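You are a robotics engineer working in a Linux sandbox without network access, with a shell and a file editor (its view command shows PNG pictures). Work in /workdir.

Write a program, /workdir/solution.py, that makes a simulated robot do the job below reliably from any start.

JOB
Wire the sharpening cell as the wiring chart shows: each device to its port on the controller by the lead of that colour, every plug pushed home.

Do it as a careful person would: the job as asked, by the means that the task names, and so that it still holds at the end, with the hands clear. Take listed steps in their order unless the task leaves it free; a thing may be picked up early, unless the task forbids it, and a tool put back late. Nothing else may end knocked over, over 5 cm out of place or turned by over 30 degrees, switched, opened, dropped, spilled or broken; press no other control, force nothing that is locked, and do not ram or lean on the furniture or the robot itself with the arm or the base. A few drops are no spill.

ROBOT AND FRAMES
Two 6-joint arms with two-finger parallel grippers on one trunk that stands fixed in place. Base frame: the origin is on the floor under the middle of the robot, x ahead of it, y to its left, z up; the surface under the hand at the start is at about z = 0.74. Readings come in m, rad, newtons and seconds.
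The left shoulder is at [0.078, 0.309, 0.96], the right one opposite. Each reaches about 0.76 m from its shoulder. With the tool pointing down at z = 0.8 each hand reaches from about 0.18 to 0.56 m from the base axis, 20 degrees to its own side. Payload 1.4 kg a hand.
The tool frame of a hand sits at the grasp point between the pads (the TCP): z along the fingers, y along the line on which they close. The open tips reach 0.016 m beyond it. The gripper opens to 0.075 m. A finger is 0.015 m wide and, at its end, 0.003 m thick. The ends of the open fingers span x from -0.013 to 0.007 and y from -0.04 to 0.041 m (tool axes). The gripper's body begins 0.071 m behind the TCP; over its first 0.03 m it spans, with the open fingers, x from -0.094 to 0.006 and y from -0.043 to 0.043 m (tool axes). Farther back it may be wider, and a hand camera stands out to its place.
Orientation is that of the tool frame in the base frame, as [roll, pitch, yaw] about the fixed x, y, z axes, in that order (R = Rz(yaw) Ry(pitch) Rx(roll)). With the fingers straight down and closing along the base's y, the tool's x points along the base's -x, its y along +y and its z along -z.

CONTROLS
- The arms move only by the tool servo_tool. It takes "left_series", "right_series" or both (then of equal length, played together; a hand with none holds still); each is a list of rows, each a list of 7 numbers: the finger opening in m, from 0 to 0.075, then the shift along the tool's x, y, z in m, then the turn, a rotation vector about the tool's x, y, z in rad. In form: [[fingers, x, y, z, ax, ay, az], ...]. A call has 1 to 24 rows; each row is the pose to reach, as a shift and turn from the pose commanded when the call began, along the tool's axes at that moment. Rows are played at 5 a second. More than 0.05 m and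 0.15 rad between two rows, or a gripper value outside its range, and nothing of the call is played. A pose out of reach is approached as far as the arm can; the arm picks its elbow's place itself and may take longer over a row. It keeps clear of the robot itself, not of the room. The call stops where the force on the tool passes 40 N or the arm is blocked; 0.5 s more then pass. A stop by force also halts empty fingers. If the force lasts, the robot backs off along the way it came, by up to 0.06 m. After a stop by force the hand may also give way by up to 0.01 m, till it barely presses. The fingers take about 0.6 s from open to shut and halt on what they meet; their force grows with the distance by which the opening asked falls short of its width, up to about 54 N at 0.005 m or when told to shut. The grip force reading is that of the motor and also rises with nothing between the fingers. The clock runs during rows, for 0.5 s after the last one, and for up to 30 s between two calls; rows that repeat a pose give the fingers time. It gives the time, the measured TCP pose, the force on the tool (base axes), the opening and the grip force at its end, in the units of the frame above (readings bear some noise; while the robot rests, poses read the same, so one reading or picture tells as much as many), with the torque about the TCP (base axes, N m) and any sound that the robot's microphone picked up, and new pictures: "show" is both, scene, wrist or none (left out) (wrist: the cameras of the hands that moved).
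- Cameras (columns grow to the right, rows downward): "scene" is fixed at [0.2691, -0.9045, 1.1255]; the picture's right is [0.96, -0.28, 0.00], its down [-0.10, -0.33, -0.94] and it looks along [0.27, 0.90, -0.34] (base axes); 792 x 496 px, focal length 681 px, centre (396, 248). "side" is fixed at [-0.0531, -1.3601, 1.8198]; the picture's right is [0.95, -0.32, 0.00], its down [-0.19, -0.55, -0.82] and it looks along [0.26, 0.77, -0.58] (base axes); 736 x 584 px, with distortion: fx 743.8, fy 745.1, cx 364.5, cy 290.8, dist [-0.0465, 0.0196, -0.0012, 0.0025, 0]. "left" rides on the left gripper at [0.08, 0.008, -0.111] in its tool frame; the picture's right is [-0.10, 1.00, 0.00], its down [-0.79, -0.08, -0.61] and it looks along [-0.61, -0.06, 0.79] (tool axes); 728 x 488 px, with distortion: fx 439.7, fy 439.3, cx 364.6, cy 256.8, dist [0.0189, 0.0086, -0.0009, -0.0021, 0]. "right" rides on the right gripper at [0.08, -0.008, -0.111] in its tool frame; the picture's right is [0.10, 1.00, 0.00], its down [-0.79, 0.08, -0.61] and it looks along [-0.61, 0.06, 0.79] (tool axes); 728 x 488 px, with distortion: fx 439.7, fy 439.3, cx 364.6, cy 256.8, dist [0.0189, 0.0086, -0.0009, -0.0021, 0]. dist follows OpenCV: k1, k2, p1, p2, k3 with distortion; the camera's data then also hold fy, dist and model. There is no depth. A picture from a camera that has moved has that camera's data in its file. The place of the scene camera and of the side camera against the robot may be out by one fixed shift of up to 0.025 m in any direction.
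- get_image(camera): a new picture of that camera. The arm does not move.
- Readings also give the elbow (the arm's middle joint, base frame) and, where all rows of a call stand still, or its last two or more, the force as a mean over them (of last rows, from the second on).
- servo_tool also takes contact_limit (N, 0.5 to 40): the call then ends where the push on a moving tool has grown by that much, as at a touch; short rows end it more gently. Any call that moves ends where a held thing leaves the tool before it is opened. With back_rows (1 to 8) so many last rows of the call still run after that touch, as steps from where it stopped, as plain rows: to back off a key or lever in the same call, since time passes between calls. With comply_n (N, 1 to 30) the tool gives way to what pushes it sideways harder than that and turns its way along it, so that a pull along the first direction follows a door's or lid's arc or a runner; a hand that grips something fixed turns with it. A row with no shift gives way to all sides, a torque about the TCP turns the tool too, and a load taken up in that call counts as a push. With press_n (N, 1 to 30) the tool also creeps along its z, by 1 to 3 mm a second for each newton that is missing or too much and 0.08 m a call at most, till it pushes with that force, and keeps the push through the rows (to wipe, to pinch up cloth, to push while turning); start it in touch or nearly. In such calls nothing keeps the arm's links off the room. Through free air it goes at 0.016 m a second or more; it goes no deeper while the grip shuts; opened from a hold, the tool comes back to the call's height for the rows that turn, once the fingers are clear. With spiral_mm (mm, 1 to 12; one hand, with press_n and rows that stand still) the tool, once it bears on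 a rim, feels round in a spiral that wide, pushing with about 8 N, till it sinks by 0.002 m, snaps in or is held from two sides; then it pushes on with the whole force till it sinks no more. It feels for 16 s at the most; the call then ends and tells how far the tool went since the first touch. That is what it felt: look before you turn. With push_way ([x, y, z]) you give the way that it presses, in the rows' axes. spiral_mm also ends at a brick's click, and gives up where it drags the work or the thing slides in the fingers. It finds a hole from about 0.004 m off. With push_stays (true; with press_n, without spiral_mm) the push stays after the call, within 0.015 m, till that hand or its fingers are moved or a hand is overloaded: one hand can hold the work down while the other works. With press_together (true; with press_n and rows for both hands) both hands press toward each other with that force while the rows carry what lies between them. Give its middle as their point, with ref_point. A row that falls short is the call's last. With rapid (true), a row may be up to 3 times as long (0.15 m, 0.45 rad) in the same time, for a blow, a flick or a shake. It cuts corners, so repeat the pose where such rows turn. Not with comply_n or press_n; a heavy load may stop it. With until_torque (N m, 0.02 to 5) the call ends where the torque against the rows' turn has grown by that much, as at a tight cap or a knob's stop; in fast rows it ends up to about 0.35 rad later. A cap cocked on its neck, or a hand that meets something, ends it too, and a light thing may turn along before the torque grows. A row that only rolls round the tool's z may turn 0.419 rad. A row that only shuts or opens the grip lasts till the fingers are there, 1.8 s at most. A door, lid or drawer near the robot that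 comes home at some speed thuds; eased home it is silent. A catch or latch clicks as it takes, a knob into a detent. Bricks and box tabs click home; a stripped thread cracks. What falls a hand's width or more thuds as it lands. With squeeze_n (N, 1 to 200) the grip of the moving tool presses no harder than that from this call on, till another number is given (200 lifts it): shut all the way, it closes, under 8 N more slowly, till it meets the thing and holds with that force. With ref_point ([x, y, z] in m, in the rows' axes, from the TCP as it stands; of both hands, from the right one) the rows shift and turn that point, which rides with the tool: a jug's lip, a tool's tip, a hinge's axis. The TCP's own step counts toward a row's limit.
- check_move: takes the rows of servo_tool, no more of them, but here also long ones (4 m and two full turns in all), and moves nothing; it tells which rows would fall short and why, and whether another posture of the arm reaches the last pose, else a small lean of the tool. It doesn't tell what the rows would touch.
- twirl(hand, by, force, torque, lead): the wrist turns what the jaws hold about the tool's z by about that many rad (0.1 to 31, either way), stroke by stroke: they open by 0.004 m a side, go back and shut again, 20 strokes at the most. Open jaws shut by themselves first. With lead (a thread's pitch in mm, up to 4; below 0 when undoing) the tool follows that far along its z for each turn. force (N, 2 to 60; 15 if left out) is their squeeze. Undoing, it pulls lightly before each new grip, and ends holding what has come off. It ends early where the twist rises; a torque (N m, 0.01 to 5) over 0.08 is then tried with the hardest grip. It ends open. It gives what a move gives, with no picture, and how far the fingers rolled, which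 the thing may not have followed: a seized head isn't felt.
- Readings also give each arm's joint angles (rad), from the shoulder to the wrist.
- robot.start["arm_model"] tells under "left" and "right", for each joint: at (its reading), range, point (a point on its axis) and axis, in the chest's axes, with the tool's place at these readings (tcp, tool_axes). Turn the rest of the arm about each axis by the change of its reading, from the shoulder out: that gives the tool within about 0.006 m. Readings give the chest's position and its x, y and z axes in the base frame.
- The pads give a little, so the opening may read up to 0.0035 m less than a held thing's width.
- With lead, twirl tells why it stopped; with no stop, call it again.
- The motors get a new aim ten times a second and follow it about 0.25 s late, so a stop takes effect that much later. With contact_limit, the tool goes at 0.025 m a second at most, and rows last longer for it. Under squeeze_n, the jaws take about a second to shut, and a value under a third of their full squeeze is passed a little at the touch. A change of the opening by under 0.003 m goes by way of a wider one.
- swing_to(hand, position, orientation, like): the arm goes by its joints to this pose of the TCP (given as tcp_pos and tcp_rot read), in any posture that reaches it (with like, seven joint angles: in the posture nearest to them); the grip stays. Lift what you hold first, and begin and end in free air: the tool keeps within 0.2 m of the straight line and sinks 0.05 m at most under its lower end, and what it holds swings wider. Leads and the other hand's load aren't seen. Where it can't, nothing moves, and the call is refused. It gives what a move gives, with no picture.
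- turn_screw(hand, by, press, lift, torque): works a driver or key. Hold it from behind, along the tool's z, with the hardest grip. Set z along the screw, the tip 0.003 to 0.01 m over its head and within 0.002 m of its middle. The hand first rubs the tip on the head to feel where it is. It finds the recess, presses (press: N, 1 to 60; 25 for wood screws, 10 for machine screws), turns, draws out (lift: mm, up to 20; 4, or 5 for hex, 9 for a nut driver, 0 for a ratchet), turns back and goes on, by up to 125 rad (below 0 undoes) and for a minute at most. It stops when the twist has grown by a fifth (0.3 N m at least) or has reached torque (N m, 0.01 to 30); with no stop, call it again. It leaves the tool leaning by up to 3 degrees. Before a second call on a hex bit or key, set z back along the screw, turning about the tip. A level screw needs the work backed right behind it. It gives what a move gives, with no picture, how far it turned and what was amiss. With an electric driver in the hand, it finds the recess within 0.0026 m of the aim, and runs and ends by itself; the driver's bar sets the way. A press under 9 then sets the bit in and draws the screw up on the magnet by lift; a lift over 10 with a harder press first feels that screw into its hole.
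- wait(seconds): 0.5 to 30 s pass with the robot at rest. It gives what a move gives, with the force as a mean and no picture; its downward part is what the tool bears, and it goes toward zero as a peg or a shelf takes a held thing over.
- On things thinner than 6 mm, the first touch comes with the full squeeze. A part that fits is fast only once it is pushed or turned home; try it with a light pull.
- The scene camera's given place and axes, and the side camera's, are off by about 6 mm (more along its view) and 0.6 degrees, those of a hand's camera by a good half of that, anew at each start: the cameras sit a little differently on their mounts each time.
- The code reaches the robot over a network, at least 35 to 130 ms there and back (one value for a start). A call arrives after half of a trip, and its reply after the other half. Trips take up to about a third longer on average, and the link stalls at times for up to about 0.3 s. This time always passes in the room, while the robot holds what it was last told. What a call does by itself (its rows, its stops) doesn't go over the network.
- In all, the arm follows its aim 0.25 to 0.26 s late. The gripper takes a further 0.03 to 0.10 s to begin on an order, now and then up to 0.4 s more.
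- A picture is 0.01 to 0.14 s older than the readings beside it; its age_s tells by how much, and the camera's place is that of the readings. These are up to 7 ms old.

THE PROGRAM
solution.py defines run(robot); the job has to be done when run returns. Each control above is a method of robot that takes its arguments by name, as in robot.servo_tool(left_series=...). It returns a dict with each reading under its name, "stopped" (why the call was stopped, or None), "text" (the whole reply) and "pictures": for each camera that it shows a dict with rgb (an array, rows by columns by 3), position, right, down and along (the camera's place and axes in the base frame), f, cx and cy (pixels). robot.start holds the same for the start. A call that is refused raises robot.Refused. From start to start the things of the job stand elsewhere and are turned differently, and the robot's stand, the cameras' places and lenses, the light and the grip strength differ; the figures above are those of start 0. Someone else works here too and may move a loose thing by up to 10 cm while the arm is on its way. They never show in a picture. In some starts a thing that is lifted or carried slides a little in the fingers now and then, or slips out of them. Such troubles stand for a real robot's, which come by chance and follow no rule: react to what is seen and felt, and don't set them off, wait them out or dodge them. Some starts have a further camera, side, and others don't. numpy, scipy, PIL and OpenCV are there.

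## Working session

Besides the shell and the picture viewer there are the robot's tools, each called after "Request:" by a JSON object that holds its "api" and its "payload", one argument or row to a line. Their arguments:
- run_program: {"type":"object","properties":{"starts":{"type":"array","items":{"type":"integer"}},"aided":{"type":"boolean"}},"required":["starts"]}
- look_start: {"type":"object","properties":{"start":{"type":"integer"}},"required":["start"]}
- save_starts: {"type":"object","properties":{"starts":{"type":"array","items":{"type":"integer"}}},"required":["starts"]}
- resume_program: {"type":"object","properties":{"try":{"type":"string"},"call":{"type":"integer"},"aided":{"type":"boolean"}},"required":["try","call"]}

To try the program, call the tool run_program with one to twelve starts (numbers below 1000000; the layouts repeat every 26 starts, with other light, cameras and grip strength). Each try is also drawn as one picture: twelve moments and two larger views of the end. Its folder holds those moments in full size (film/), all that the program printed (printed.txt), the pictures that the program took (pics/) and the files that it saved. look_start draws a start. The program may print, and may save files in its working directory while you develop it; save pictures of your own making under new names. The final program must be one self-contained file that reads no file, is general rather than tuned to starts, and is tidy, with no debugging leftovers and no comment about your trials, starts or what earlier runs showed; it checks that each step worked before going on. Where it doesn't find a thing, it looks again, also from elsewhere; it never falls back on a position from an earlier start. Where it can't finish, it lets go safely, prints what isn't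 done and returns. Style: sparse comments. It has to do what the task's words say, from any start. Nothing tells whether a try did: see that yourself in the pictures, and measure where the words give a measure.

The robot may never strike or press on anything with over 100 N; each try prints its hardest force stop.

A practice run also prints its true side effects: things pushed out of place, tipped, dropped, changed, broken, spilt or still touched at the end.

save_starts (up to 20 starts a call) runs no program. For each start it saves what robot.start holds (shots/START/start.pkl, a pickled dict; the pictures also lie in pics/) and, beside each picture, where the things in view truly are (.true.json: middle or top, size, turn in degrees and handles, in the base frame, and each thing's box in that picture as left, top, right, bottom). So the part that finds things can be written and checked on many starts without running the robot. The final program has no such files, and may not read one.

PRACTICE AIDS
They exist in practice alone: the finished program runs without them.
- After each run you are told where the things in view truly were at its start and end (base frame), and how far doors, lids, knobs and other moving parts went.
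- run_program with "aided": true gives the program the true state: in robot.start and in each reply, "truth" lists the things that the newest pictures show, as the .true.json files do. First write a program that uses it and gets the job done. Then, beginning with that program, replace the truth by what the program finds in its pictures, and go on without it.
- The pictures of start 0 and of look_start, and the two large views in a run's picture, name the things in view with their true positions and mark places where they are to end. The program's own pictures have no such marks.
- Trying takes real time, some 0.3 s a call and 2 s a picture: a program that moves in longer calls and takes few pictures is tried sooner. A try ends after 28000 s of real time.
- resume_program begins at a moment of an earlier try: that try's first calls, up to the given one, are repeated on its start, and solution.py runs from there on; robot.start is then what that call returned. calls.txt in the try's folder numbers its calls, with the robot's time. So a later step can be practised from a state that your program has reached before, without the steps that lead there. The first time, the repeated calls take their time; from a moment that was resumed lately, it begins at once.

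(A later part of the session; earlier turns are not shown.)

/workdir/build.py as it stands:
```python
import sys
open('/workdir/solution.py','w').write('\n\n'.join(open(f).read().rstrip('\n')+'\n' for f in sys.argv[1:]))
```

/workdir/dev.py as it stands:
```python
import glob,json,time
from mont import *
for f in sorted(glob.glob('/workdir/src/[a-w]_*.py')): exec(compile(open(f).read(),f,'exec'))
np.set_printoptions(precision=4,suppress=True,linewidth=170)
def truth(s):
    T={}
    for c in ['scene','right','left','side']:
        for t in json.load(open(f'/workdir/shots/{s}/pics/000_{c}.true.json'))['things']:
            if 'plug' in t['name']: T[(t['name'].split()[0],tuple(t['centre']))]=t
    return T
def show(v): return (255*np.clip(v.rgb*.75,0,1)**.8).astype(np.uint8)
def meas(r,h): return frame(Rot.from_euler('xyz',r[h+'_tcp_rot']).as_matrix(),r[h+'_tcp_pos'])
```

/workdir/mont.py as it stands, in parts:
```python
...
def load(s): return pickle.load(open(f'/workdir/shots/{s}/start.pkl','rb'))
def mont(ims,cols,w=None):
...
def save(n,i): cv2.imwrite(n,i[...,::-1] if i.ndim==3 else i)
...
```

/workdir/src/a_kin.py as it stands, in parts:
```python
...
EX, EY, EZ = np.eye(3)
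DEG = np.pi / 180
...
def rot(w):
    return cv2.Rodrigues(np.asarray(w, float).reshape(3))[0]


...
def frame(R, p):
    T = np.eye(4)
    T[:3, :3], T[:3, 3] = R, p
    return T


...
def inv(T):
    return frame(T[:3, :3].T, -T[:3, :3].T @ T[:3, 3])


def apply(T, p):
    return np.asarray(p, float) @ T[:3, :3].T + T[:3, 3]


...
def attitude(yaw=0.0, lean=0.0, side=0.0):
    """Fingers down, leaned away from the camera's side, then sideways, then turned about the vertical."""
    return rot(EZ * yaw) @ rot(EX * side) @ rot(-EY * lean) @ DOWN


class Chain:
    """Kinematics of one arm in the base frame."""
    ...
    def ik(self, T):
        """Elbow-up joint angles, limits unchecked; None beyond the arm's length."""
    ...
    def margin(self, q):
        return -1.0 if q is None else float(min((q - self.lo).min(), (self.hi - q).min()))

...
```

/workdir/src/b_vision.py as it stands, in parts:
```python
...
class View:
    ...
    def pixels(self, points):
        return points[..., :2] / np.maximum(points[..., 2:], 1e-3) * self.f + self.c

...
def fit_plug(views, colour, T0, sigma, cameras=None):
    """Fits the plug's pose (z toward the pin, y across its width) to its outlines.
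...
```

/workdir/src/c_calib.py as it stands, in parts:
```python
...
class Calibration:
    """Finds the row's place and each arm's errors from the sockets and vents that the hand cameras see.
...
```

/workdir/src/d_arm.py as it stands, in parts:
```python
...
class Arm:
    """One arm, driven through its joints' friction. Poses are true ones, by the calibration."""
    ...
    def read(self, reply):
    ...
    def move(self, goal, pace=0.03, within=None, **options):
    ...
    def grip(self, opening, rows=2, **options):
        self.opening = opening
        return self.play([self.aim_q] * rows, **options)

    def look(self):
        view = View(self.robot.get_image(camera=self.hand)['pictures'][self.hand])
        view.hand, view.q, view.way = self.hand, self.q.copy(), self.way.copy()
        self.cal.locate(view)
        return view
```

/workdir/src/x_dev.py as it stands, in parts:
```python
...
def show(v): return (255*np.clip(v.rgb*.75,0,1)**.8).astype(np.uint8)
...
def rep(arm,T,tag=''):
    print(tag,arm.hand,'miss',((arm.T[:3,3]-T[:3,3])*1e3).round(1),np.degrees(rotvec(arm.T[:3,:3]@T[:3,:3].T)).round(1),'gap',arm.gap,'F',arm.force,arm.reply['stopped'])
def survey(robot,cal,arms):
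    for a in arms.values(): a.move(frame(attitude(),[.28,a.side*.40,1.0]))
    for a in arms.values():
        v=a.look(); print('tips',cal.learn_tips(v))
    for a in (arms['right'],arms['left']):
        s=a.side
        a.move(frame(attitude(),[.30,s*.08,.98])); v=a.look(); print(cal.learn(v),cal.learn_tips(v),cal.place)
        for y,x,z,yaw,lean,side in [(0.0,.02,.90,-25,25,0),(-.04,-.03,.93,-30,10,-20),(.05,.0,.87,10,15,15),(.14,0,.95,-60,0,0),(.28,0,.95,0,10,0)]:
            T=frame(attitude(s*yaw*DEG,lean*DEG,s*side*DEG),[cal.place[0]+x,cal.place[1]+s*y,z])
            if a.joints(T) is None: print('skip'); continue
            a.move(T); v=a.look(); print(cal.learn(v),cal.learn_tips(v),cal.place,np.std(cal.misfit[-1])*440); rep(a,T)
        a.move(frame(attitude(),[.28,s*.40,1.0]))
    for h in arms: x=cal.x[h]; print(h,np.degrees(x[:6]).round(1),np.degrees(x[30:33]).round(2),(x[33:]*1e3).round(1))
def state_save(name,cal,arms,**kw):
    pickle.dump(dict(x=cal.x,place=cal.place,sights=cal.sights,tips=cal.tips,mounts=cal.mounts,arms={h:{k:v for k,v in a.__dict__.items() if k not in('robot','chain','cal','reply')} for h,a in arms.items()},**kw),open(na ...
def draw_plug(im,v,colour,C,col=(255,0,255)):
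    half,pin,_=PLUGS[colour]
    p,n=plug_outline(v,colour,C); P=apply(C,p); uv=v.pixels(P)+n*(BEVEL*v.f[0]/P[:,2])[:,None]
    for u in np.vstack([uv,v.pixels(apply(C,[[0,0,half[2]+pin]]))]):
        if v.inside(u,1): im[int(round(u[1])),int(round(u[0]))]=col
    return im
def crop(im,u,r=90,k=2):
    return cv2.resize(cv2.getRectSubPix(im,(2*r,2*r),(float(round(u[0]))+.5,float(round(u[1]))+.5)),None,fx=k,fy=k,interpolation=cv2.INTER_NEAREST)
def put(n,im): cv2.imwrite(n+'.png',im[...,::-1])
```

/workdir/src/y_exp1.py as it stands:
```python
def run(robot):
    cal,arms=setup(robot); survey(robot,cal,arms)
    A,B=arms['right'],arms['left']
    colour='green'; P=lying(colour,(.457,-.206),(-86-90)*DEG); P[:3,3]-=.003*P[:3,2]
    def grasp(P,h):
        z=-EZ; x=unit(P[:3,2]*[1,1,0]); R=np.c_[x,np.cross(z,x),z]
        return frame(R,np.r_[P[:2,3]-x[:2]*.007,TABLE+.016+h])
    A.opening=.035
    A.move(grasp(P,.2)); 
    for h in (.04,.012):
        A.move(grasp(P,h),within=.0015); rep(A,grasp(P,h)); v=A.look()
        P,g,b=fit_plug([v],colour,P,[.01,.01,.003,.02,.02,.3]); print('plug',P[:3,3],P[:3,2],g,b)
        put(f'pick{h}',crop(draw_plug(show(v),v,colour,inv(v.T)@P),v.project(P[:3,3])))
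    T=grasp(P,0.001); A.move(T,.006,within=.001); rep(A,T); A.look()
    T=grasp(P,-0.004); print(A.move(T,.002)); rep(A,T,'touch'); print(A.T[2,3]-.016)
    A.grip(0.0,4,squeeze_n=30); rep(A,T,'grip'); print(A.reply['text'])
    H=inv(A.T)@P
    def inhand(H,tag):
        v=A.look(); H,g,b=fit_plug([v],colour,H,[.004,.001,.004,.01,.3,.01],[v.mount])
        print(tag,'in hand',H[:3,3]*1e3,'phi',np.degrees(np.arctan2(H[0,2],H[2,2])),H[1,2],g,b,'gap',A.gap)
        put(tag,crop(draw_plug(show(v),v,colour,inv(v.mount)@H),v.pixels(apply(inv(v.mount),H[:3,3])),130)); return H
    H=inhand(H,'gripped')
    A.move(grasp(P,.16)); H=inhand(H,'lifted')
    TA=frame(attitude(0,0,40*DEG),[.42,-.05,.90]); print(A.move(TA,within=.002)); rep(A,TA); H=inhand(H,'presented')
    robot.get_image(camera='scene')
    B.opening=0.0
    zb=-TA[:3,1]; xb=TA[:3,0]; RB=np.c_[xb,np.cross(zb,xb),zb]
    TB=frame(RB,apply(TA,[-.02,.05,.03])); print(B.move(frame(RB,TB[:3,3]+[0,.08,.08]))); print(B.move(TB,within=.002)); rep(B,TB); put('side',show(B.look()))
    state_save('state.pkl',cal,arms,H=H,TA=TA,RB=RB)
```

View /workdir/start0/pics/000_scene.png

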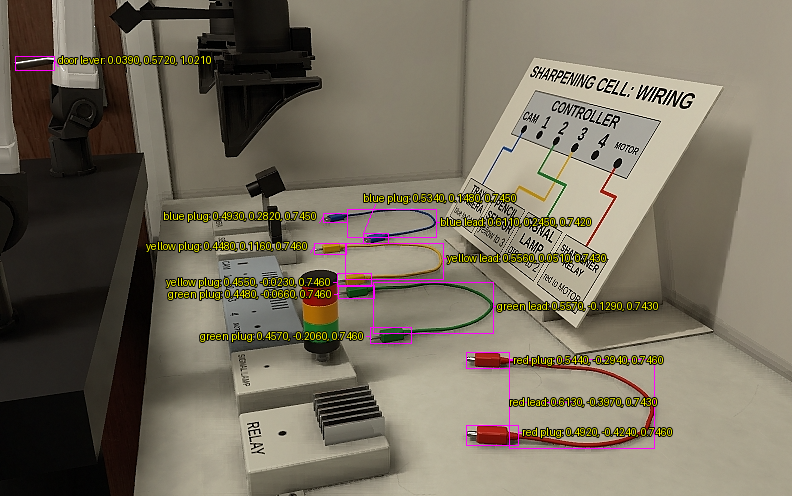

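View /workdir/start0/pics/000_side.png

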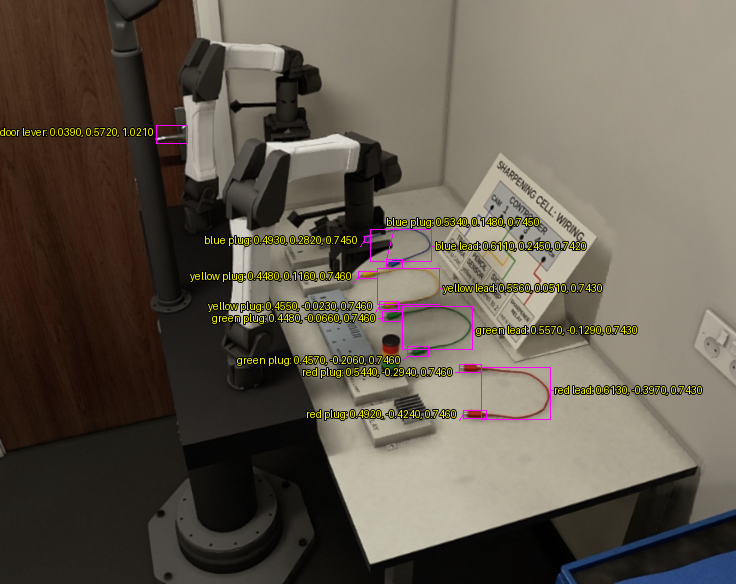

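```bash
cd /workdir && cat runs/006_start0/printed.txt; cat shots/0/pics/000_scene.true.json | head -c 3500; ls runs/006_start0/pics
```

```text
tips False
tips False
24 True [ 0.282  -0.0867]
3 False [ 0.2854 -0.0774] 0.4368586233664233
 right miss [-0.6  8.3  3.1] [ 1.  -0.4 -0.5] gap 0.0751 F [2.8 2.2 0.5] None
21 True [ 0.2987 -0.0815] 0.9250056741021426
 right miss [ 8.4 -3.2 -1.2] [-0.1 -2.2  0.2] gap 0.0751 F [-3.4 -1.1 -2.2] None
22 True [ 0.3001 -0.0848] 1.2119420972714698
 right miss [-0.9 -2.3  0.6] [0.  0.9 0.4] gap 0.0751 F [-2.3 -2.6  0.2] None
21 True [ 0.3051 -0.083 ] 0.7647064091719766
 right miss [ 3.6  1.  -0.3] [ 0.1 -0.7  0.2] gap 0.0751 F [-0.4  0.6 -2.1] None
5 False [ 0.3077 -0.0805] 1.0666138505893716
 right miss [2.4 0.3 0. ] [0.3 0.3 0.1] gap 0.0751 F [-0.4  1.6 -0.9] None
22 True [ 0.3019 -0.0803]
8 False [ 0.3005 -0.0809] 0.905803092625894
 left miss [-2.  -2.1  6.3] [-0.9 -0.4 -0. ] gap 0.0752 F [-1.9  3.4 -0.3] None
22 True [ 0.297  -0.0804] 0.6666891584442487
 left miss [-3.3 -0.7  4.5] [ 0.5  0.6 -0.1] gap 0.0752 F [-2.8  3.6 -1.4] None
22 True [ 0.2977 -0.0805] 1.2263039889555367
 left miss [-0.8  1.2 -0.1] [-0.2  0.3 -0.4] gap 0.0752 F [-3.5  4.1 -2. ] None
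21 True [ 0.2972 -0.0804] 0.6344147502476682
 left miss [-1.2 -0.3 -2. ] [ 0.3  0.5 -0.1] gap 0.0752 F [ 1.4 -1.2  0.3] None
5 False [ 0.2963 -0.0802] 0.20009709679161766
 left miss [-1.5 -0.5 -1.5] [ 0.2  0.2 -0.1] gap 0.0752 F [ 1.5 -2.   1.6] None
left [ 0.5  0.9 -0.4  2.6  0.9 -1.6] [ 0.14  0.23 -0.17] [-0.   2.6 -2.   9.5 -0.4  3.  -5.6 17.5]
right [-0.2  0.5 -0.7 -0.5 -0.1  0.4] [-0.17 -0.07 -0.04] [-1.3 -2.5 -2.2 -9.5  0.4  3.9  0.  -3.1]
Traceback (most recent call last):
  File "solution.py", line 724, in run
    A.move(grasp(P,.2));
    ~~~~~~^^^^^^^^^^^^^
  File "solution.py", line 637, in move
    raise Setback('the %s arm cannot reach a pose' % self.hand)
<run_path>.Setback: the right arm cannot reach a pose
{"time_s": 0.0, "things": [{"name": "blue lead", "centre": [0.611, 0.245, 0.742], "corners": [[0.554, 0.154, 0.745], [0.658, 0.201, 0.742], [0.642, 0.299, 0.742], [0.513, 0.288, 0.745]], "top_z": 0.745, "box": [347, 209, 436, 237]}, {"name": "blue plug", "centre": [0.493, 0.282, 0.745], "size": [0.017, 0.01, 0.046], "yaw": -73.0, "tilt": 90, "foot_top_z": [0.74, 0.75], "box": [323, 213, 347, 222]}, {"name": "blue plug", "centre": [0.534, 0.148, 0.745], "size": [0.017, 0.01, 0.046], "yaw": -73.0, "tilt": 90, "foot_top_z": [0.74, 0.75], "box": [363, 233, 388, 243]}, {"name": "yellow lead", "centre": [0.556, 0.051, 0.743], "corners": [[0.478, -0.022, 0.746], [0.591, -0.004, 0.742], [0.6, 0.095, 0.742], [0.472, 0.117, 0.746]], "top_z": 0.747, "box": [345, 243, 443, 279]}, {"name": "yellow plug", "centre": [0.448, 0.116, 0.746], "size": [0.013, 0.013, 0.051], "yaw": -87.0, "tilt": 90, "foot_top_z": [0.74, 0.753], "box": [314, 243, 346, 254]}, {"name": "yellow plug", "centre": [0.455, -0.023, 0.746], "size": [0.013, 0.013, 0.051], "yaw": -87.0, "tilt": 90, "foot_top_z":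 [0.74, 0.753], "box": [337, 273, 371, 286]}, {"name": "green lead", "centre": [0.557, -0.129, 0.743], "corners": [[0.48, -0.204, 0.746], [0.603, -0.167, 0.742], [0.594, -0.082, 0.742], [0.471, -0.064, 0.746]], "top_z": 0.747, "box": [373, 282, 493, 333]}, {"name": "green plug", "centre": [0.448, -0.066, 0.746], "size": [0.013, 0.013, 0.051], "yaw": -86.0, "tilt": 90, "foot_top_z": [0.74, 0.753], "box": [338, 285, 374, 298]}, {"name": "green plug", "centre": [0.457, -0.206, 0.746], "size": [0.013, 0.013, 0.051], "yaw": -86.0, "tilt": 90, "foot_top_z": [0.74, 0.753], "box": [370, 327, 411, 343]}, {"name": "red lead", "centre": [0.613, -0.397, 0.743], "corners": [[0.629, -0.455, 0.742], [0.666, -0.362, 0.742], [0.564, -0.302, 0.746], [0.511, -0.432, 0.746]], "top_z": 0.747, "box": [509, 359, 654, 448]}, {"name": "red plug", "centre": [0.544, -0.294, 0.746], "size": [0.013, 0.013, 0.046], "yaw": -112.0, "tilt": 90, "foot_top_z": [0.74, 0.753], "box": [466, 352, 509, 368]}, {"name": "red plug", "centre": [0.492, -0.424, 0.746], "size": [0.013, 0.013, 0.046], "yaw": -112.0, "tilt": 90, "foot_top_z": [0.74, 0.753], "box": [466, 425, 518, 445]}, {"name": "door lever", "centre": [0.039, 0.572, 1.021], "handles": [[0.008, 0.494, 1.022]], "moves": "turns", "axis": [0.0, -1.0, 0.0], "pivot": [0.078, 0.552, 1.02], "now": -0.0, "shut_open": [0.0, 40.0], "box": [15, 56, 54, 70]}]}000_left.json
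000_left.png
000_right.json
000_right.png
000_scene.json
000_scene.png
000_side.json
000_side.png
003_left.json
003_left.png
004_right.json
004_right.png
007_right.json
007_right.png
009_right.json
009_right.png
012_right.json
012_right.png
014_right.json
014_right.png
017_right.json
017_right.png
019_right.json
019_right.png
023_left.json
023_left.png
026_left.json
026_left.png
028_left.json
028_left.png
031_left.json
031_left.png
033_left.json
033_left.png
036_left.json
036_left.png
```

```bash
cd /workdir && cat tmp/t3.py; cat > tmp/t5.py <<'E'
from dev import *
st=load(0); chest=np.array([0,0,.96])
ch={h:Chain(st['arm_model'][h],chest) for h in ('left','right')}
c=ch['right']; print(c.lo,c.hi,c.square,c.foot,c.wrist,c.drop,c.shoulder)
for z in (.756,.8,.85,.9,.956):
    q=c.ik(frame(attitude(4*DEG),[.464,-.206,z])); print(z,q,c.margin(q))
E
python3 tmp/t5.py; python3 tmp/t3.py 2>&1 | tail -40
```

```text
from dev import *
ROW={0:(.3,-.08),1:(.4,-.03),2:(.4,.02)}
OUT={}
for s in [0,1,2]:
    log=pickle.load(open(f'runs/005_start{s}/log.pkl','rb')); d=log[0]
    ch={h:Chain(d['arm_model'][h],np.array([0,0,.96])) for h in ('left','right')}
    cal=Calibration(ch,{h:inv(ch[h].fk(ch[h].q0))@View(d['pictures'][h]).T for h in ch})
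    def mk(r,h):
        v=View(r['pictures'][h]); v.hand=h; v.q=ch[h].ik(meas(r,h)); v.way=np.tanh((r['qc']-v.q)/.005) if 'qc' in r else np.zeros(6); cal.locate(v); return v
    V=[]
    for h in ('right','left'): cal.learn(mk(d,h))
    for r in log[1:]:
        if r.get('pictures'): v=mk(r,r['hand']); cal.learn(v); V.append(v)
    print(s,cal.place,np.median([np.std(r)*440 for r in cal.misfit]))
    for v in V:
        cal.locate(v); mk_=v.marks(); pr=match_marks(mk_,apply(cal.row,MARKS),.003)
        P=list(MARKS[pr[:,0]]+[*ROW[s],0]); U=list(mk_[pr[:,1],:2]); K=[-1]*len(P); A=[np.zeros(3)]*len(P)
        for (c,ce),t in truth(s).items():
            a=np.radians(t['yaw']-90); T0=lying(c,ce,a); T0[:3,3]+=T0[:3,2]*-.003
            if v.inside(v.project(T0[:3,3]),30) and apply(inv(v.T),ce)[2]>.1 and v.scale(ce)>900:
                T,g,b=fit_plug([v],c,T0,[.01,.01,1e-4,1e-3,1e-3,.05])
                if g>.75: P.append(np.r_[ce[:2],T0[2,3]]); U.append(v.project(T[:3,3])); K.append(list(PLUGS).index(c)); A.append(T0[:3,2])
        if P: OUT.setdefault((s,v.hand),[]).append(dict(q=v.q,way=v.way,P=np.array(P),U=(np.array(U)-v.c)/v.f,K=np.array(K),A=np.array(A),mount=cal.mounts[v.hand],model=d['arm_model'][v.hand]))
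pickle.dump(OUT,open('tmp/obs.pkl','wb'))
[-2.5831 -1.5359  0.0349 -1.5359  0.0349 -2.0595] [3.0194 2.0595 3.0543 1.5359 3.1067 2.0595] [0.     0.     1.5708 1.5708 1.5708 0.    ] [ 0.06 -0.3 ] [-0.044   0.     -0.1663] 0.07398974215974641 [0.02 0.96]
0.756 [0.2135 0.9508 1.3429 0.8478 1.5708 0.1437] 0.6880621274055707
0.8 [0.2135 0.8734 1.2993 0.9689 1.5708 0.1437] 0.56699867687625
0.85 [0.2135 0.8108 1.2061 1.1247 1.5708 0.1437] 0.4112323205485089
0.9 [0.2135 0.7824 1.0561 1.3031 1.5708 0.1437] 0.2328142843238603
0.956 [0.2135 0.815  0.7753 1.5513 1.5708 0.1437] -0.01544974395672516
0 [ 0.2976 -0.0793] 0.6972578760362815
1 [ 0.4071 -0.0292] 0.7882342384404345
2 [0.3995 0.0211] 0.7835594156306267
```

```bash
cd /workdir && python3 - <<'E'
s=open('src/y_exp1.py').read()
s=s.replace("A.move(grasp(P,.2)); ","A.move(frame(attitude(0,15*DEG),[.45,-.3,.98])); A.move(grasp(P,.14))").replace("A.move(grasp(P,.16))","A.move(grasp(P,.14))")
s=s.replace("survey(robot,cal,arms)\n","survey(robot,cal,arms); state_save('state0.pkl',cal,arms)\n")
open('src/y_exp1.py','w').write(s)
E
python3 build.py src/[a-d]_*.py src/x_dev.py src/y_exp1.py
```

```text
(no output)
```

Request:
{"api": "run_program", "payload": {
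  "starts": [0]
}}

```text
start 0: the program ran to its end; ended at 85 s after 60 calls; force stops 0; side effects: wc green lead b is still touched; picture: runs/007_start0/film.png
truly, at the start (base frame, m): blue lead middle [0.611, 0.245, 0.742]; blue plug middle [0.493, 0.282, 0.745], turned -73.0 degrees; blue plug middle [0.534, 0.148, 0.745], turned -73.0 degrees; yellow lead middle [0.556, 0.051, 0.743]; yellow plug middle [0.448, 0.116, 0.746], turned -87.0 degrees; yellow plug middle [0.455, -0.023, 0.746], turned -87.0 degrees; green lead middle [0.557, -0.129, 0.743]; green plug middle [0.448, -0.066, 0.746], turned -86.0 degrees; green plug middle [0.457, -0.206, 0.746], turned -86.0 degrees; red lead middle [0.613, -0.397, 0.743]; red plug middle [0.544, -0.294, 0.746], turned -112.0 degrees; red plug middle [0.492, -0.424, 0.746], turned -112.0 degrees; door lever middle [0.039, 0.572, 1.021], turned to -0.0 degrees (shut 0.0, open 40.0)
truly, at the end (base frame, m): blue lead middle [0.611, 0.245, 0.742]; blue plug middle [0.493, 0.282, 0.745], turned -73.0 degrees; blue plug middle [0.534, 0.148, 0.745], turned -73.0 degrees; yellow lead middle [0.556, 0.051, 0.743]; yellow plug middle [0.448, 0.116, 0.746], turned -87.0 degrees; yellow plug middle [0.455, -0.023, 0.746], turned -87.0 degrees; green lead middle [0.523, -0.032, 0.816]; green plug middle [0.442, -0.058, 0.746], turned -68.0 degrees; green plug middle [0.408, -0.045, 0.895], turned -92.0 degrees; red lead middle [0.613, -0.397, 0.743]; red plug middle [0.544, -0.294, 0.746], turned -112.0 degrees; red plug middle [0.492, -0.424, 0.746], turned -112.0 degrees; wiring chart middle [0.741, -0.093, 0.888], turned -90.0 degrees
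truly, parts that move: door lever turns from 0 (shut) to 40 (open) degrees: -0 at the start, -0 to -0 on the way, -0 at the end
107
 left miss [0.4 0.1 0.2] [-0.4  0.  -0.2] gap 0.0752 F [-2.   3.2 -1.4] None
22 True [ 0.2977 -0.0802] 0.7391266587209319
 left miss [-0.8  0.  -1.9] [ 0.1  0.7 -0.5] gap 0.0752 F [ 0.6 -1.6 -0.9] None
5 False [ 0.2966 -0.0799] 0.3274294612948856
 left miss [-2.1 -0.7 -2. ] [ 0.1  0.1 -0.2] gap 0.0752 F [ 1.3 -0.8  1.2] None
left [ 0.4  0.7 -0.3  2.5  0.9 -1.7] [ 0.08  0.27 -0.17] [-0.2  2.5 -2.   9.8 -0.6  2.6 -6.5 17.6]
right [-0.1  0.9 -1.  -0.2 -0.1  0.6] [-0.27 -0.18 -0.09] [-1.  -2.8 -2.3 -9.8  0.6  2.3  0.5 -6.8]
 right miss [ 0.6 -0.1  0.1] [ 0.  -0.2 -0. ] gap 0.0348 F [0.1 0.9 2.4] None
plug [ 0.4528 -0.2046  0.7428] [-0.9975 -0.0701  0.003 ] 0.9433962264150944 0.03773584905660377
 right miss [2.1 0.7 1.2] [ 0.  -0.3  0.1] gap 0.0348 F [-0.3 -0.3 -1.9] None
plug [ 0.4531 -0.2041  0.7425] [-0.9979 -0.0649  0.0052] 0.9622641509433962 0.018867924528301886
 right miss [ 0.   0.3 -0.5] [ 0.  -0.2  0. ] gap 0.0348 F [1.5 0.1 1.2] None
None
touch right miss [3.3 1.9 2.4] [ 0.1 -0.6  0.2] gap 0.0348 F [-4.9 -0.6  0.7] None
0.7383682942625296
grip right miss [4.6 1.8 2.1] [ 0.2 -0.8  0.1] gap 0.0119 F [-3.2  0.   1.4] None
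time_s: 71.0
left_tcp_pos: [0.2799, 0.4052, 1.0027]
left_tcp_rot: [3.126, 0.07, -3.107]
left_wrist_force: [-1.1, -1.8, 0.4]
left_mean force: [-1.31, -0.87, -0.81]
left_wrist_torque: [0.0, -0.03, 0.02]
left_finger_gap: 0.0752
left_finger_force: 0.1
left_joint angles: [-0.389, -0.014, 0.0, 1.74, 1.346, 1.562, -0.354]
left_elbow: [0.0741, 0.3037, 1.2246]
right_tcp_pos: [0.474, -0.2039, 0.7564]
right_tcp_rot: [3.14, 0.017, -3.067]
right_wrist_force: [-3.2, 0.0, 1.4]
right_mean force: [-3.32, -0.72, 0.88]
right_wrist_torque: [0.01, -0.01, 0.0]
right_finger_gap: 0.0119
right_finger_force: 28.0
right_joint angles: [0.215, 0.972, 0.0, 1.297, 0.855, 1.571, 0.14]
right_elbow: [0.2906, -0.2497, 1.1084]
right joints allow a turn about the tool's z of: [1.92, -2.269]
chest position: [0.0001, 0.0001, 0.96]
chest axes: [[1.0, 0.0, 0.0], [0.0, 1.0, 0.0], [0.0, 0.0, 1.0]]
gripped in hand [12.6423  0.8079 12.9652] phi 101.60367628777634 0.01255666072468253 1.0 0.0 gap 0.0119
lifted in hand [10.7393  1.1081 16.5647] phi 98.68651250534722 0.01911930344563832 1.0 0.0 gap 0.0119
None
 right miss [-0.6 -0.1 -1.2] [-0.2  0.5 -0.2] gap 0.0119 F [ 0.7 -0.3 -1. ] None
presented in hand [ 9.9338  1.4001 17.9576] phi 98.21060943623232 0.019344157098568297 0.98 0.0 gap 0.0119
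None
None
 left miss [ 0.5  0.  -0.8] [-0.2 -0.2  0. ] gap 0.0 F [-2.2  0.3 -1.6] None
```

```bash
cd /workdir && cat > m.py <<'E'
import sys,cv2
from mont import *
# m.py out cols width files...
ims=[cv2.imread(f)[...,::-1] for f in sys.argv[4:]]
save(sys.argv[1],mont(ims,int(sys.argv[2]),int(sys.argv[3]) or None))
E
cd runs/007_start0; ls . pics | tr '\n' ' '; python3 /workdir/m.py /workdir/tmp/a.png 3 1500 pick0.04.png pick0.012.png gripped.png lifted.png presented.png side.png; tail -22 calls.txt
```

```text
.: calls.txt film film.png gripped.png lifted.png pick0.012.png pick0.04.png pics presented.png printed.txt side.png solution.py state.pkl state0.pkl  pics: 000_left.json 000_left.png 000_right.json 000_right.png 000_scene.json 000_scene.png 000_side.json 000_side.png 003_left.json 003_left.png 004_right.json 004_right.png 007_right.json 007_right.png 009_right.json 009_right.png 012_right.json 012_right.png 014_right.json 014_right.png 017_right.json 017_right.png 019_right.json 019_right.png 023_left.json 023_left.png 026_left.json 026_left.png 028_left.json 028_left.png 031_left.json 031_left.png 033_left.json 033_left.png 036_left.json 036_left.png 043_right.json 043_right.png 052_right.json 052_right.png 056_right.json 056_right.png 060_right.json 060_right.png 062_right.json 062_right.png 067_right.json 067_right.png 068_scene.json 068_scene.png 073_left.json 073_left.png 39 61.2 s servo_tool
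40 62.2 s servo_tool
41 63.3 s servo_tool
42 63.4 s get_image
43 65.0 s servo_tool
44 66.1 s servo_tool
45 67.1 s servo_tool
46 67.2 s get_image
47 68.6 s servo_tool
48 71.0 s servo_tool
49 71.1 s get_image
50 73.4 s servo_tool
51 73.5 s get_image
52 75.9 s servo_tool
53 76.9 s servo_tool
54 78.0 s servo_tool
55 78.1 s get_image
56 78.4 s get_image
57 82.3 s servo_tool
58 84.2 s servo_tool
59 85.2 s servo_tool
60 85.3 s get_image
```

View /workdir/tmp/a.png

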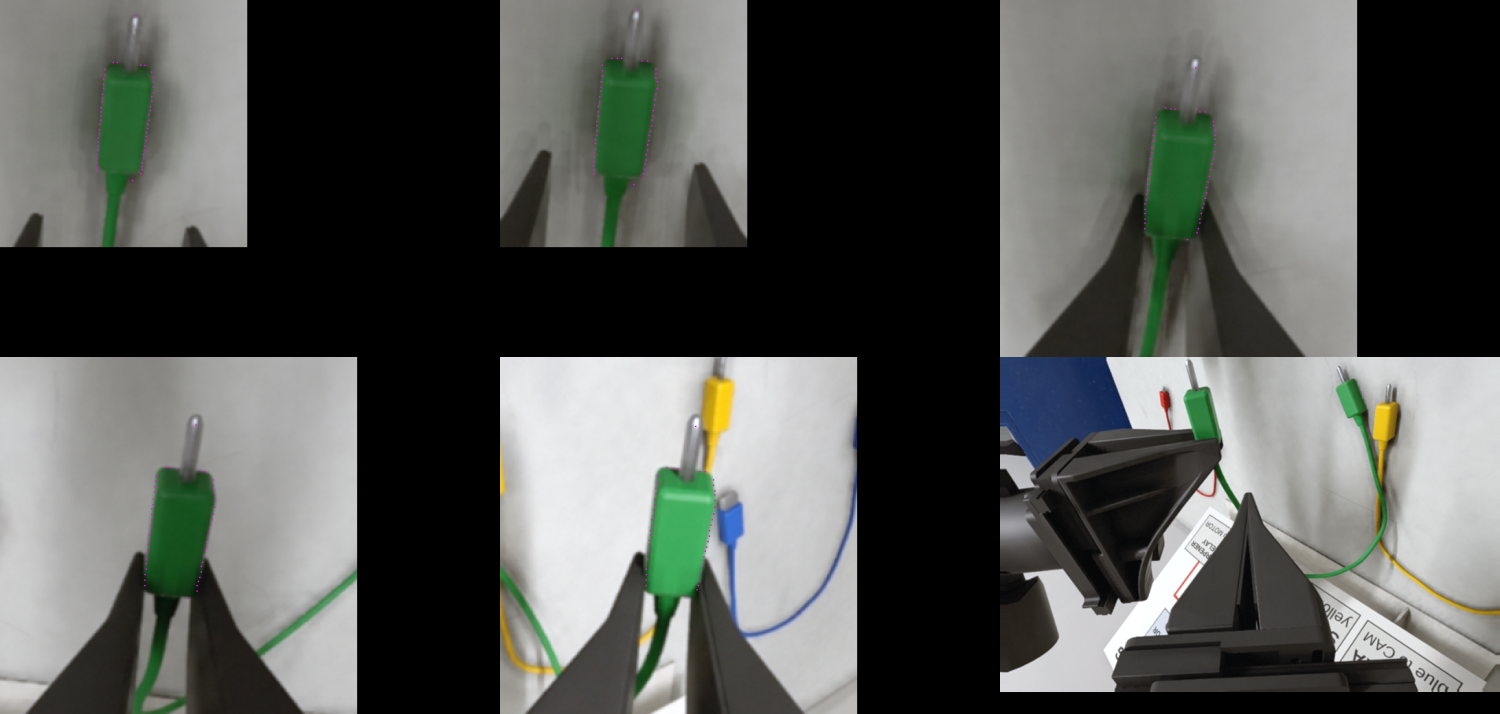

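View /workdir/runs/007_start0/film.png

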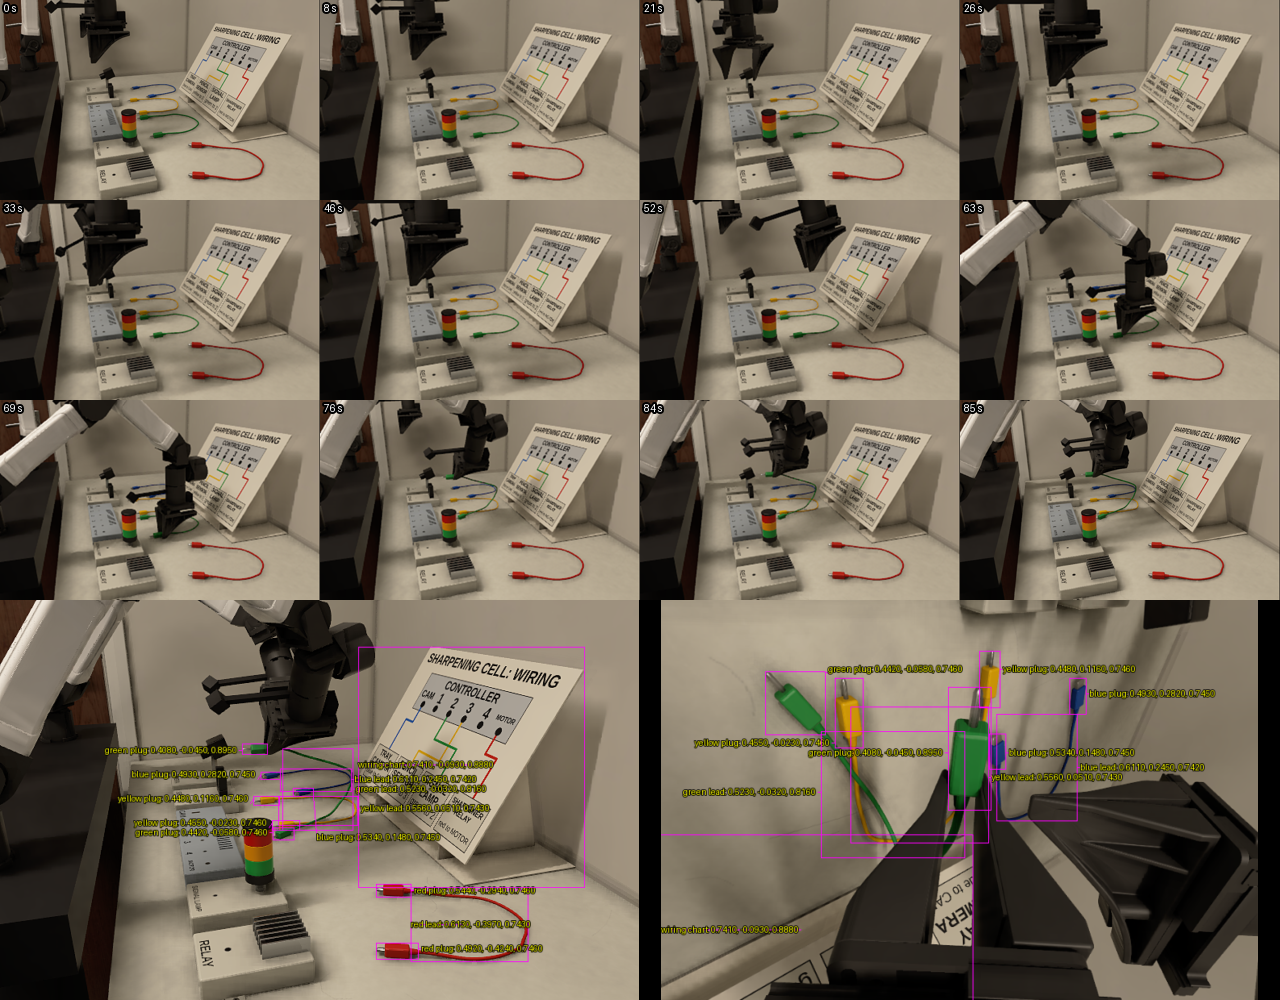

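```bash
cd /workdir && cat >> src/x_dev.py <<'E'
def state_load(robot,name):
    S=pickle.load(open(name,'rb')); st=pickle.load(open('/workdir/shots/%d/start.pkl'%S.get('start',0),'rb'))
    ch={h:Chain(st['arm_model'][h],np.array([0,0,.96])) for h in ('left','right')}
    cal=Calibration(ch,S['mounts']); cal.x,cal.place,cal.sights,cal.tips=S['x'],S['place'],S['sights'],S['tips']
    arms={}
    for h in ch:
        a=Arm.__new__(Arm); a.__dict__.update(S['arms'][h]); a.robot,a.chain,a.cal=robot,ch[h],cal; arms[h]=a
    return cal,arms,S
E
cat > src/y_exp2.py <<'E'
def run(robot):
    cal,arms,S=state_load(robot,'/workdir/runs/007_start0/state.pkl')
    A,B=arms['right'],arms['left']; colour='green'; H=S['H']; RB=S['RB']
    H=frame(rot(EY*90*DEG),[.009,0,.0095])
    def inhand(H,tag):
        v=A.look(); H,g,b=fit_plug([v],colour,H,[.004,.001,.004,.01,.3,.01],[v.mount])
        print(tag,'in hand',H[:3,3]*1e3,'phi',np.degrees(np.arctan2(H[0,2],H[2,2])).round(1),H[1,2].round(3),round(g,2),round(b,2),'gap',A.gap,A.reply['right_finger_force'] if hasattr(A,'reply') else '')
        put(tag,crop(draw_plug(show(v),v,colour,inv(v.mount)@H),v.pixels(apply(inv(v.mount),[.01,0,.02])),130)); return H
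    TA=A.T
    def at(ang,y,r=.028): return frame(RB,apply(TA,[.002+r*np.sin(ang*DEG)-.002,y+.016,.0095+r*np.cos(ang*DEG)]))
    print(B.move(at(125,.03))); print(B.move(at(125,-.004),.01,within=.0015)); rep(B,at(125,-.004)); H=inhand(H,'p0'); put('s0',show(B.look()))
    A.grip(0.0,3,squeeze_n=8)
    for k,ang in enumerate((95,70,50)):
        T=at(ang,-.004); print(B.move(T,.004)); rep(B,T); rep(A,TA)
        H=frame(rot(EY*(ang-15)*DEG),[.002+.007*np.sin((ang-15)*DEG),0,.0095+.007*np.cos((ang-15)*DEG)])
        H=inhand(H,f'p{k+1}'); put(f's{k+1}',show(B.look()))
    A.grip(0.0,4,squeeze_n=200)
    B.move(at(65,.0,.04),.01); B.move(at(65,.05,.04)); H=inhand(H,'p4'); put('s4',show(B.look()))
    state_save('state.pkl',cal,arms,H=H,TA=TA,RB=RB)
E
python3 build.py src/[a-d]_*.py src/x_dev.py src/y_exp2.py
```

```text
(no output)
```

Request:
{"api": "resume_program", "payload": {
  "try": "007_start0",
  "call": 60
}}

```text
start 0: the program ran to its end; ended at 104 s after 20 calls; force stops 0; side effects: wc green lead b is still touched; picture: runs/008_start0/film.png
truly, at the start (base frame, m): blue lead middle [0.611, 0.245, 0.742]; blue plug middle [0.493, 0.282, 0.745], turned -73.0 degrees; blue plug middle [0.534, 0.148, 0.745], turned -73.0 degrees; yellow lead middle [0.556, 0.051, 0.743]; yellow plug middle [0.448, 0.116, 0.746], turned -87.0 degrees; yellow plug middle [0.455, -0.023, 0.746], turned -87.0 degrees; green lead middle [0.557, -0.129, 0.743]; green plug middle [0.448, -0.066, 0.746], turned -86.0 degrees; green plug middle [0.457, -0.206, 0.746], turned -86.0 degrees; red lead middle [0.613, -0.397, 0.743]; red plug middle [0.544, -0.294, 0.746], turned -112.0 degrees; red plug middle [0.492, -0.424, 0.746], turned -112.0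 degrees; door lever middle [0.039, 0.572, 1.021], turned to -0.0 degrees (shut 0.0, open 40.0)
truly, at the end (base frame, m): blue lead middle [0.611, 0.245, 0.742]; blue plug middle [0.493, 0.282, 0.745], turned -73.0 degrees; blue plug middle [0.534, 0.148, 0.745], turned -73.0 degrees; yellow lead middle [0.556, 0.051, 0.743]; yellow plug middle [0.448, 0.116, 0.746], turned -87.0 degrees; yellow plug middle [0.455, -0.023, 0.746], turned -87.0 degrees; green lead middle [0.523, -0.029, 0.821]; green plug middle [0.442, -0.055, 0.746], turned -66.0 degrees; green plug middle [0.407, -0.036, 0.899], turned -89.0 degrees; red lead middle [0.613, -0.397, 0.743]; red plug middle [0.544, -0.294, 0.746], turned -112.0 degrees; red plug middle [0.492, -0.424, 0.746], turned -112.0 degrees; wiring chart middle [0.741, -0.093, 0.888], turned -90.0 degrees
truly, parts that move: door lever turns from 0 (shut) to 40 (open) degrees: -0 at the start, -0 to -0 on the way, -0 at the end
None
None
 left miss [0.4 1.  0.2] [0.2 0.  0.2] gap 0.0 F [-2.1  1.9  2.8] None
p0 in hand [ 6.7157  0.9251 21.0963] phi 76.2 0.001 0.67 0.29 gap 0.0119 
None
 left miss [ 1.9 -6.3  8.4] [-1.6 -1.  -0.6] gap 0.0 F [ 3.8 -2.7  1. ] None
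 right miss [-0.4 -0.5  3.2] [0.1 0.  0.1] gap 0.0124 F [-1.   0.  -2.5] None
p1 in hand [-5.6519  1.1438 10.0858] phi 21.3 -0.014 0.28 0.42 gap 0.0124 7.4
None
 left miss [ 0.1 -9.7 13.6] [-2.7 -1.5 -1.4] gap 0.0 F [-0.8 -2.2  4.3] None
 right miss [-0.4 -0.5  3.2] [0.1 0.  0.1] gap 0.0124 F [-1.   0.  -2.5] None
p2 in hand [-3.5669  1.0883 13.4459] phi 9.5 -0.01 0.37 0.37 gap 0.0124 7.4
None
 left miss [ -3.5 -12.5  19.1] [-3.9 -1.3 -1.9] gap 0.0 F [-4.4 -1.4  5.5] None
 right miss [-0.4 -0.5  3.2] [0.1 0.  0.1] gap 0.0124 F [-1.   0.  -2.5] None
p3 in hand [-2.2715  1.0715 14.6436] phi -1.3 -0.007 0.52 0.31 gap 0.0124 7.4
p4 in hand [ 8.2202  1.0533 19.242 ] phi 59.1 0.002 0.91 0.04 gap 0.0118 54.2
```

```bash
cd /workdir/runs/008_start0; python3 /workdir/m.py /workdir/tmp/a.png 5 1700 p0.png p1.png p2.png p3.png p4.png;python3 /workdir/m.py /workdir/tmp/b.png 3 1700 s0.png s1.png s2.png s3.png s4.png
```

```text
(no output)
```

View /workdir/tmp/a.png

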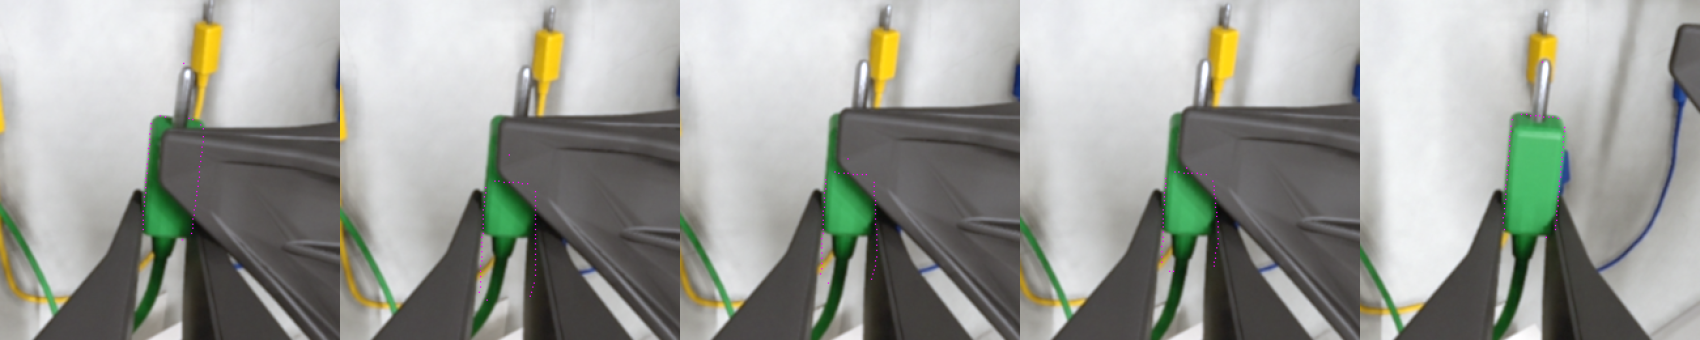

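View /workdir/tmp/b.png

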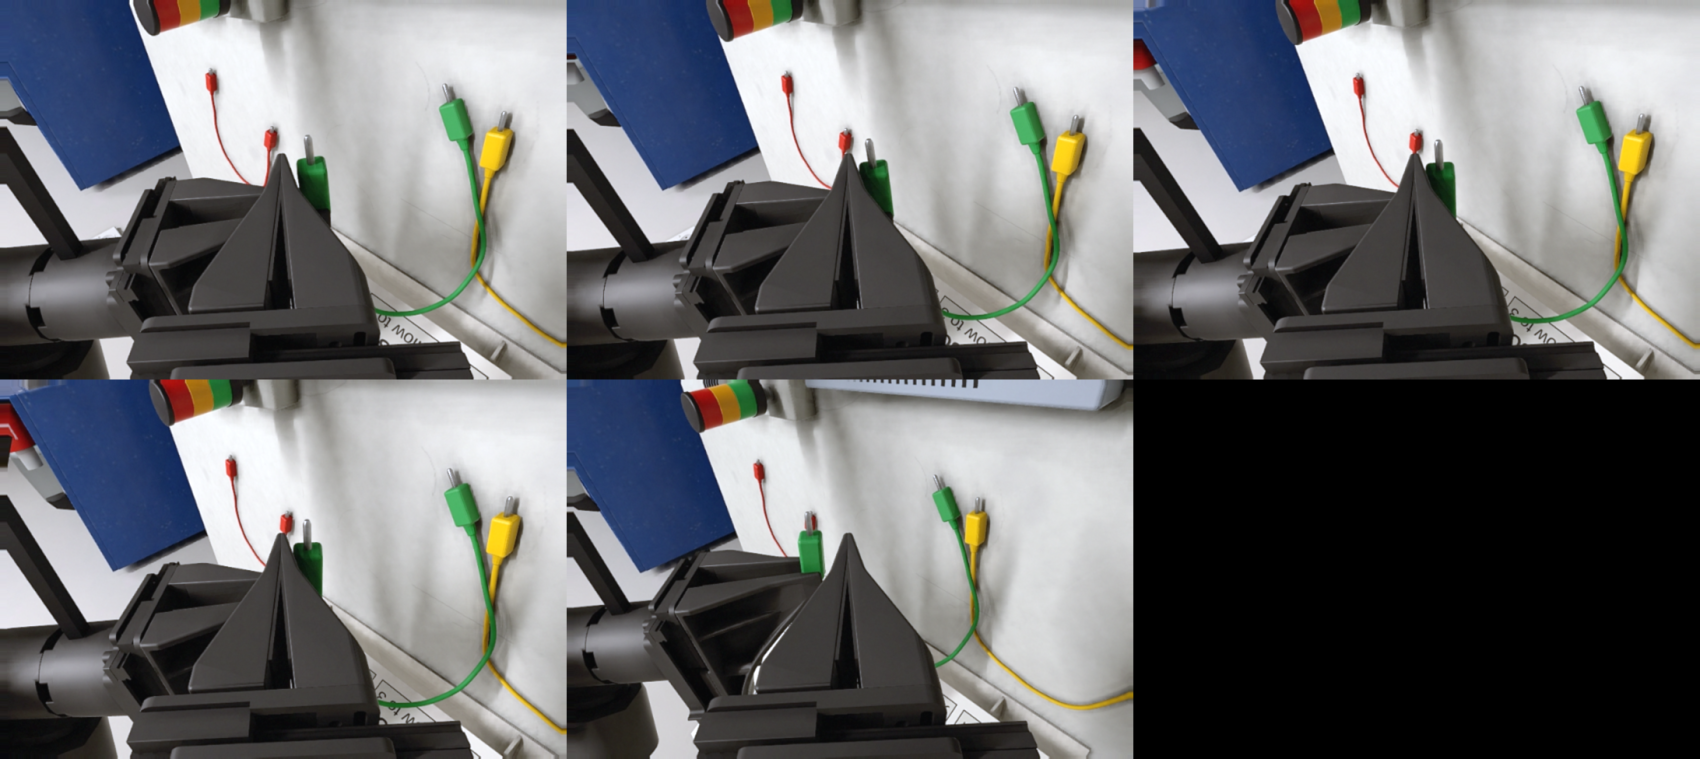

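```bash
cd /workdir && cat > src/y_exp2.py <<'E'
def run(robot):
    cal,arms,S=state_load(robot,'/workdir/runs/007_start0/state.pkl')
    A,B=arms['right'],arms['left']; colour='green'; H=S['H']; RB=S['RB']
    H=frame(rot(EY*90*DEG),[.009,0,.0095])
    def inhand(H,tag):
        v=A.look(); w=B.look(); cams=[v.mount,inv(A.T)@w.T]
        H,g,b=fit_plug([v,w],colour,H,[.004,.001,.004,.01,.3,.01],cams)
        print(tag,'in hand',H[:3,3]*1e3,'phi',np.degrees(np.arctan2(H[0,2],H[2,2])).round(1),H[1,2].round(3),round(g,2),round(b,2),'gap',A.gap,A.reply['right_finger_force'] if hasattr(A,'reply') else '')
        put(tag,np.vstack([crop(draw_plug(show(u),u,colour,inv(c)@H),u.pixels(apply(inv(c),[.01,0,.02])),130) for u,c in zip((v,w),cams)])); return H
    TA=A.T; RB=TA[:3,:3]@rot(-EZ*40*DEG)@TA[:3,:3].T@RB
    print(TA[:3,:3].T@RB)
    def at(ang,y,r=.026): return frame(RB,apply(TA,[.002+r*np.sin(ang*DEG),y,.0095+r*np.cos(ang*DEG)])-RB@[.001,0,.016])
    print(B.move(at(125,.04,.05))); H=inhand(H,'q'); print(B.move(at(125,-.004),.01,within=.0015)); rep(B,at(125,-.004)); H=inhand(H,'p0')
    A.grip(0.0,3,squeeze_n=6)
    for k,ang in enumerate((95,70,45)):
        T=at(ang,-.004); print(B.move(T,.004)); rep(B,T); rep(A,TA)
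        H=frame(rot(EY*(ang-15)*DEG),[.002+.007*np.sin((ang-15)*DEG),0,.0095+.007*np.cos((ang-15)*DEG)])
        H=inhand(H,f'p{k+1}')
    A.grip(0.0,4,squeeze_n=200)
    B.move(at(65,.0,.04),.01); B.move(at(65,.05,.04)); H=inhand(H,'p4')
    state_save('state.pkl',cal,arms,H=H,TA=TA,RB=RB)
E
python3 build.py src/[a-d]_*.py src/x_dev.py src/y_exp2.py
```

```text
(no output)
```

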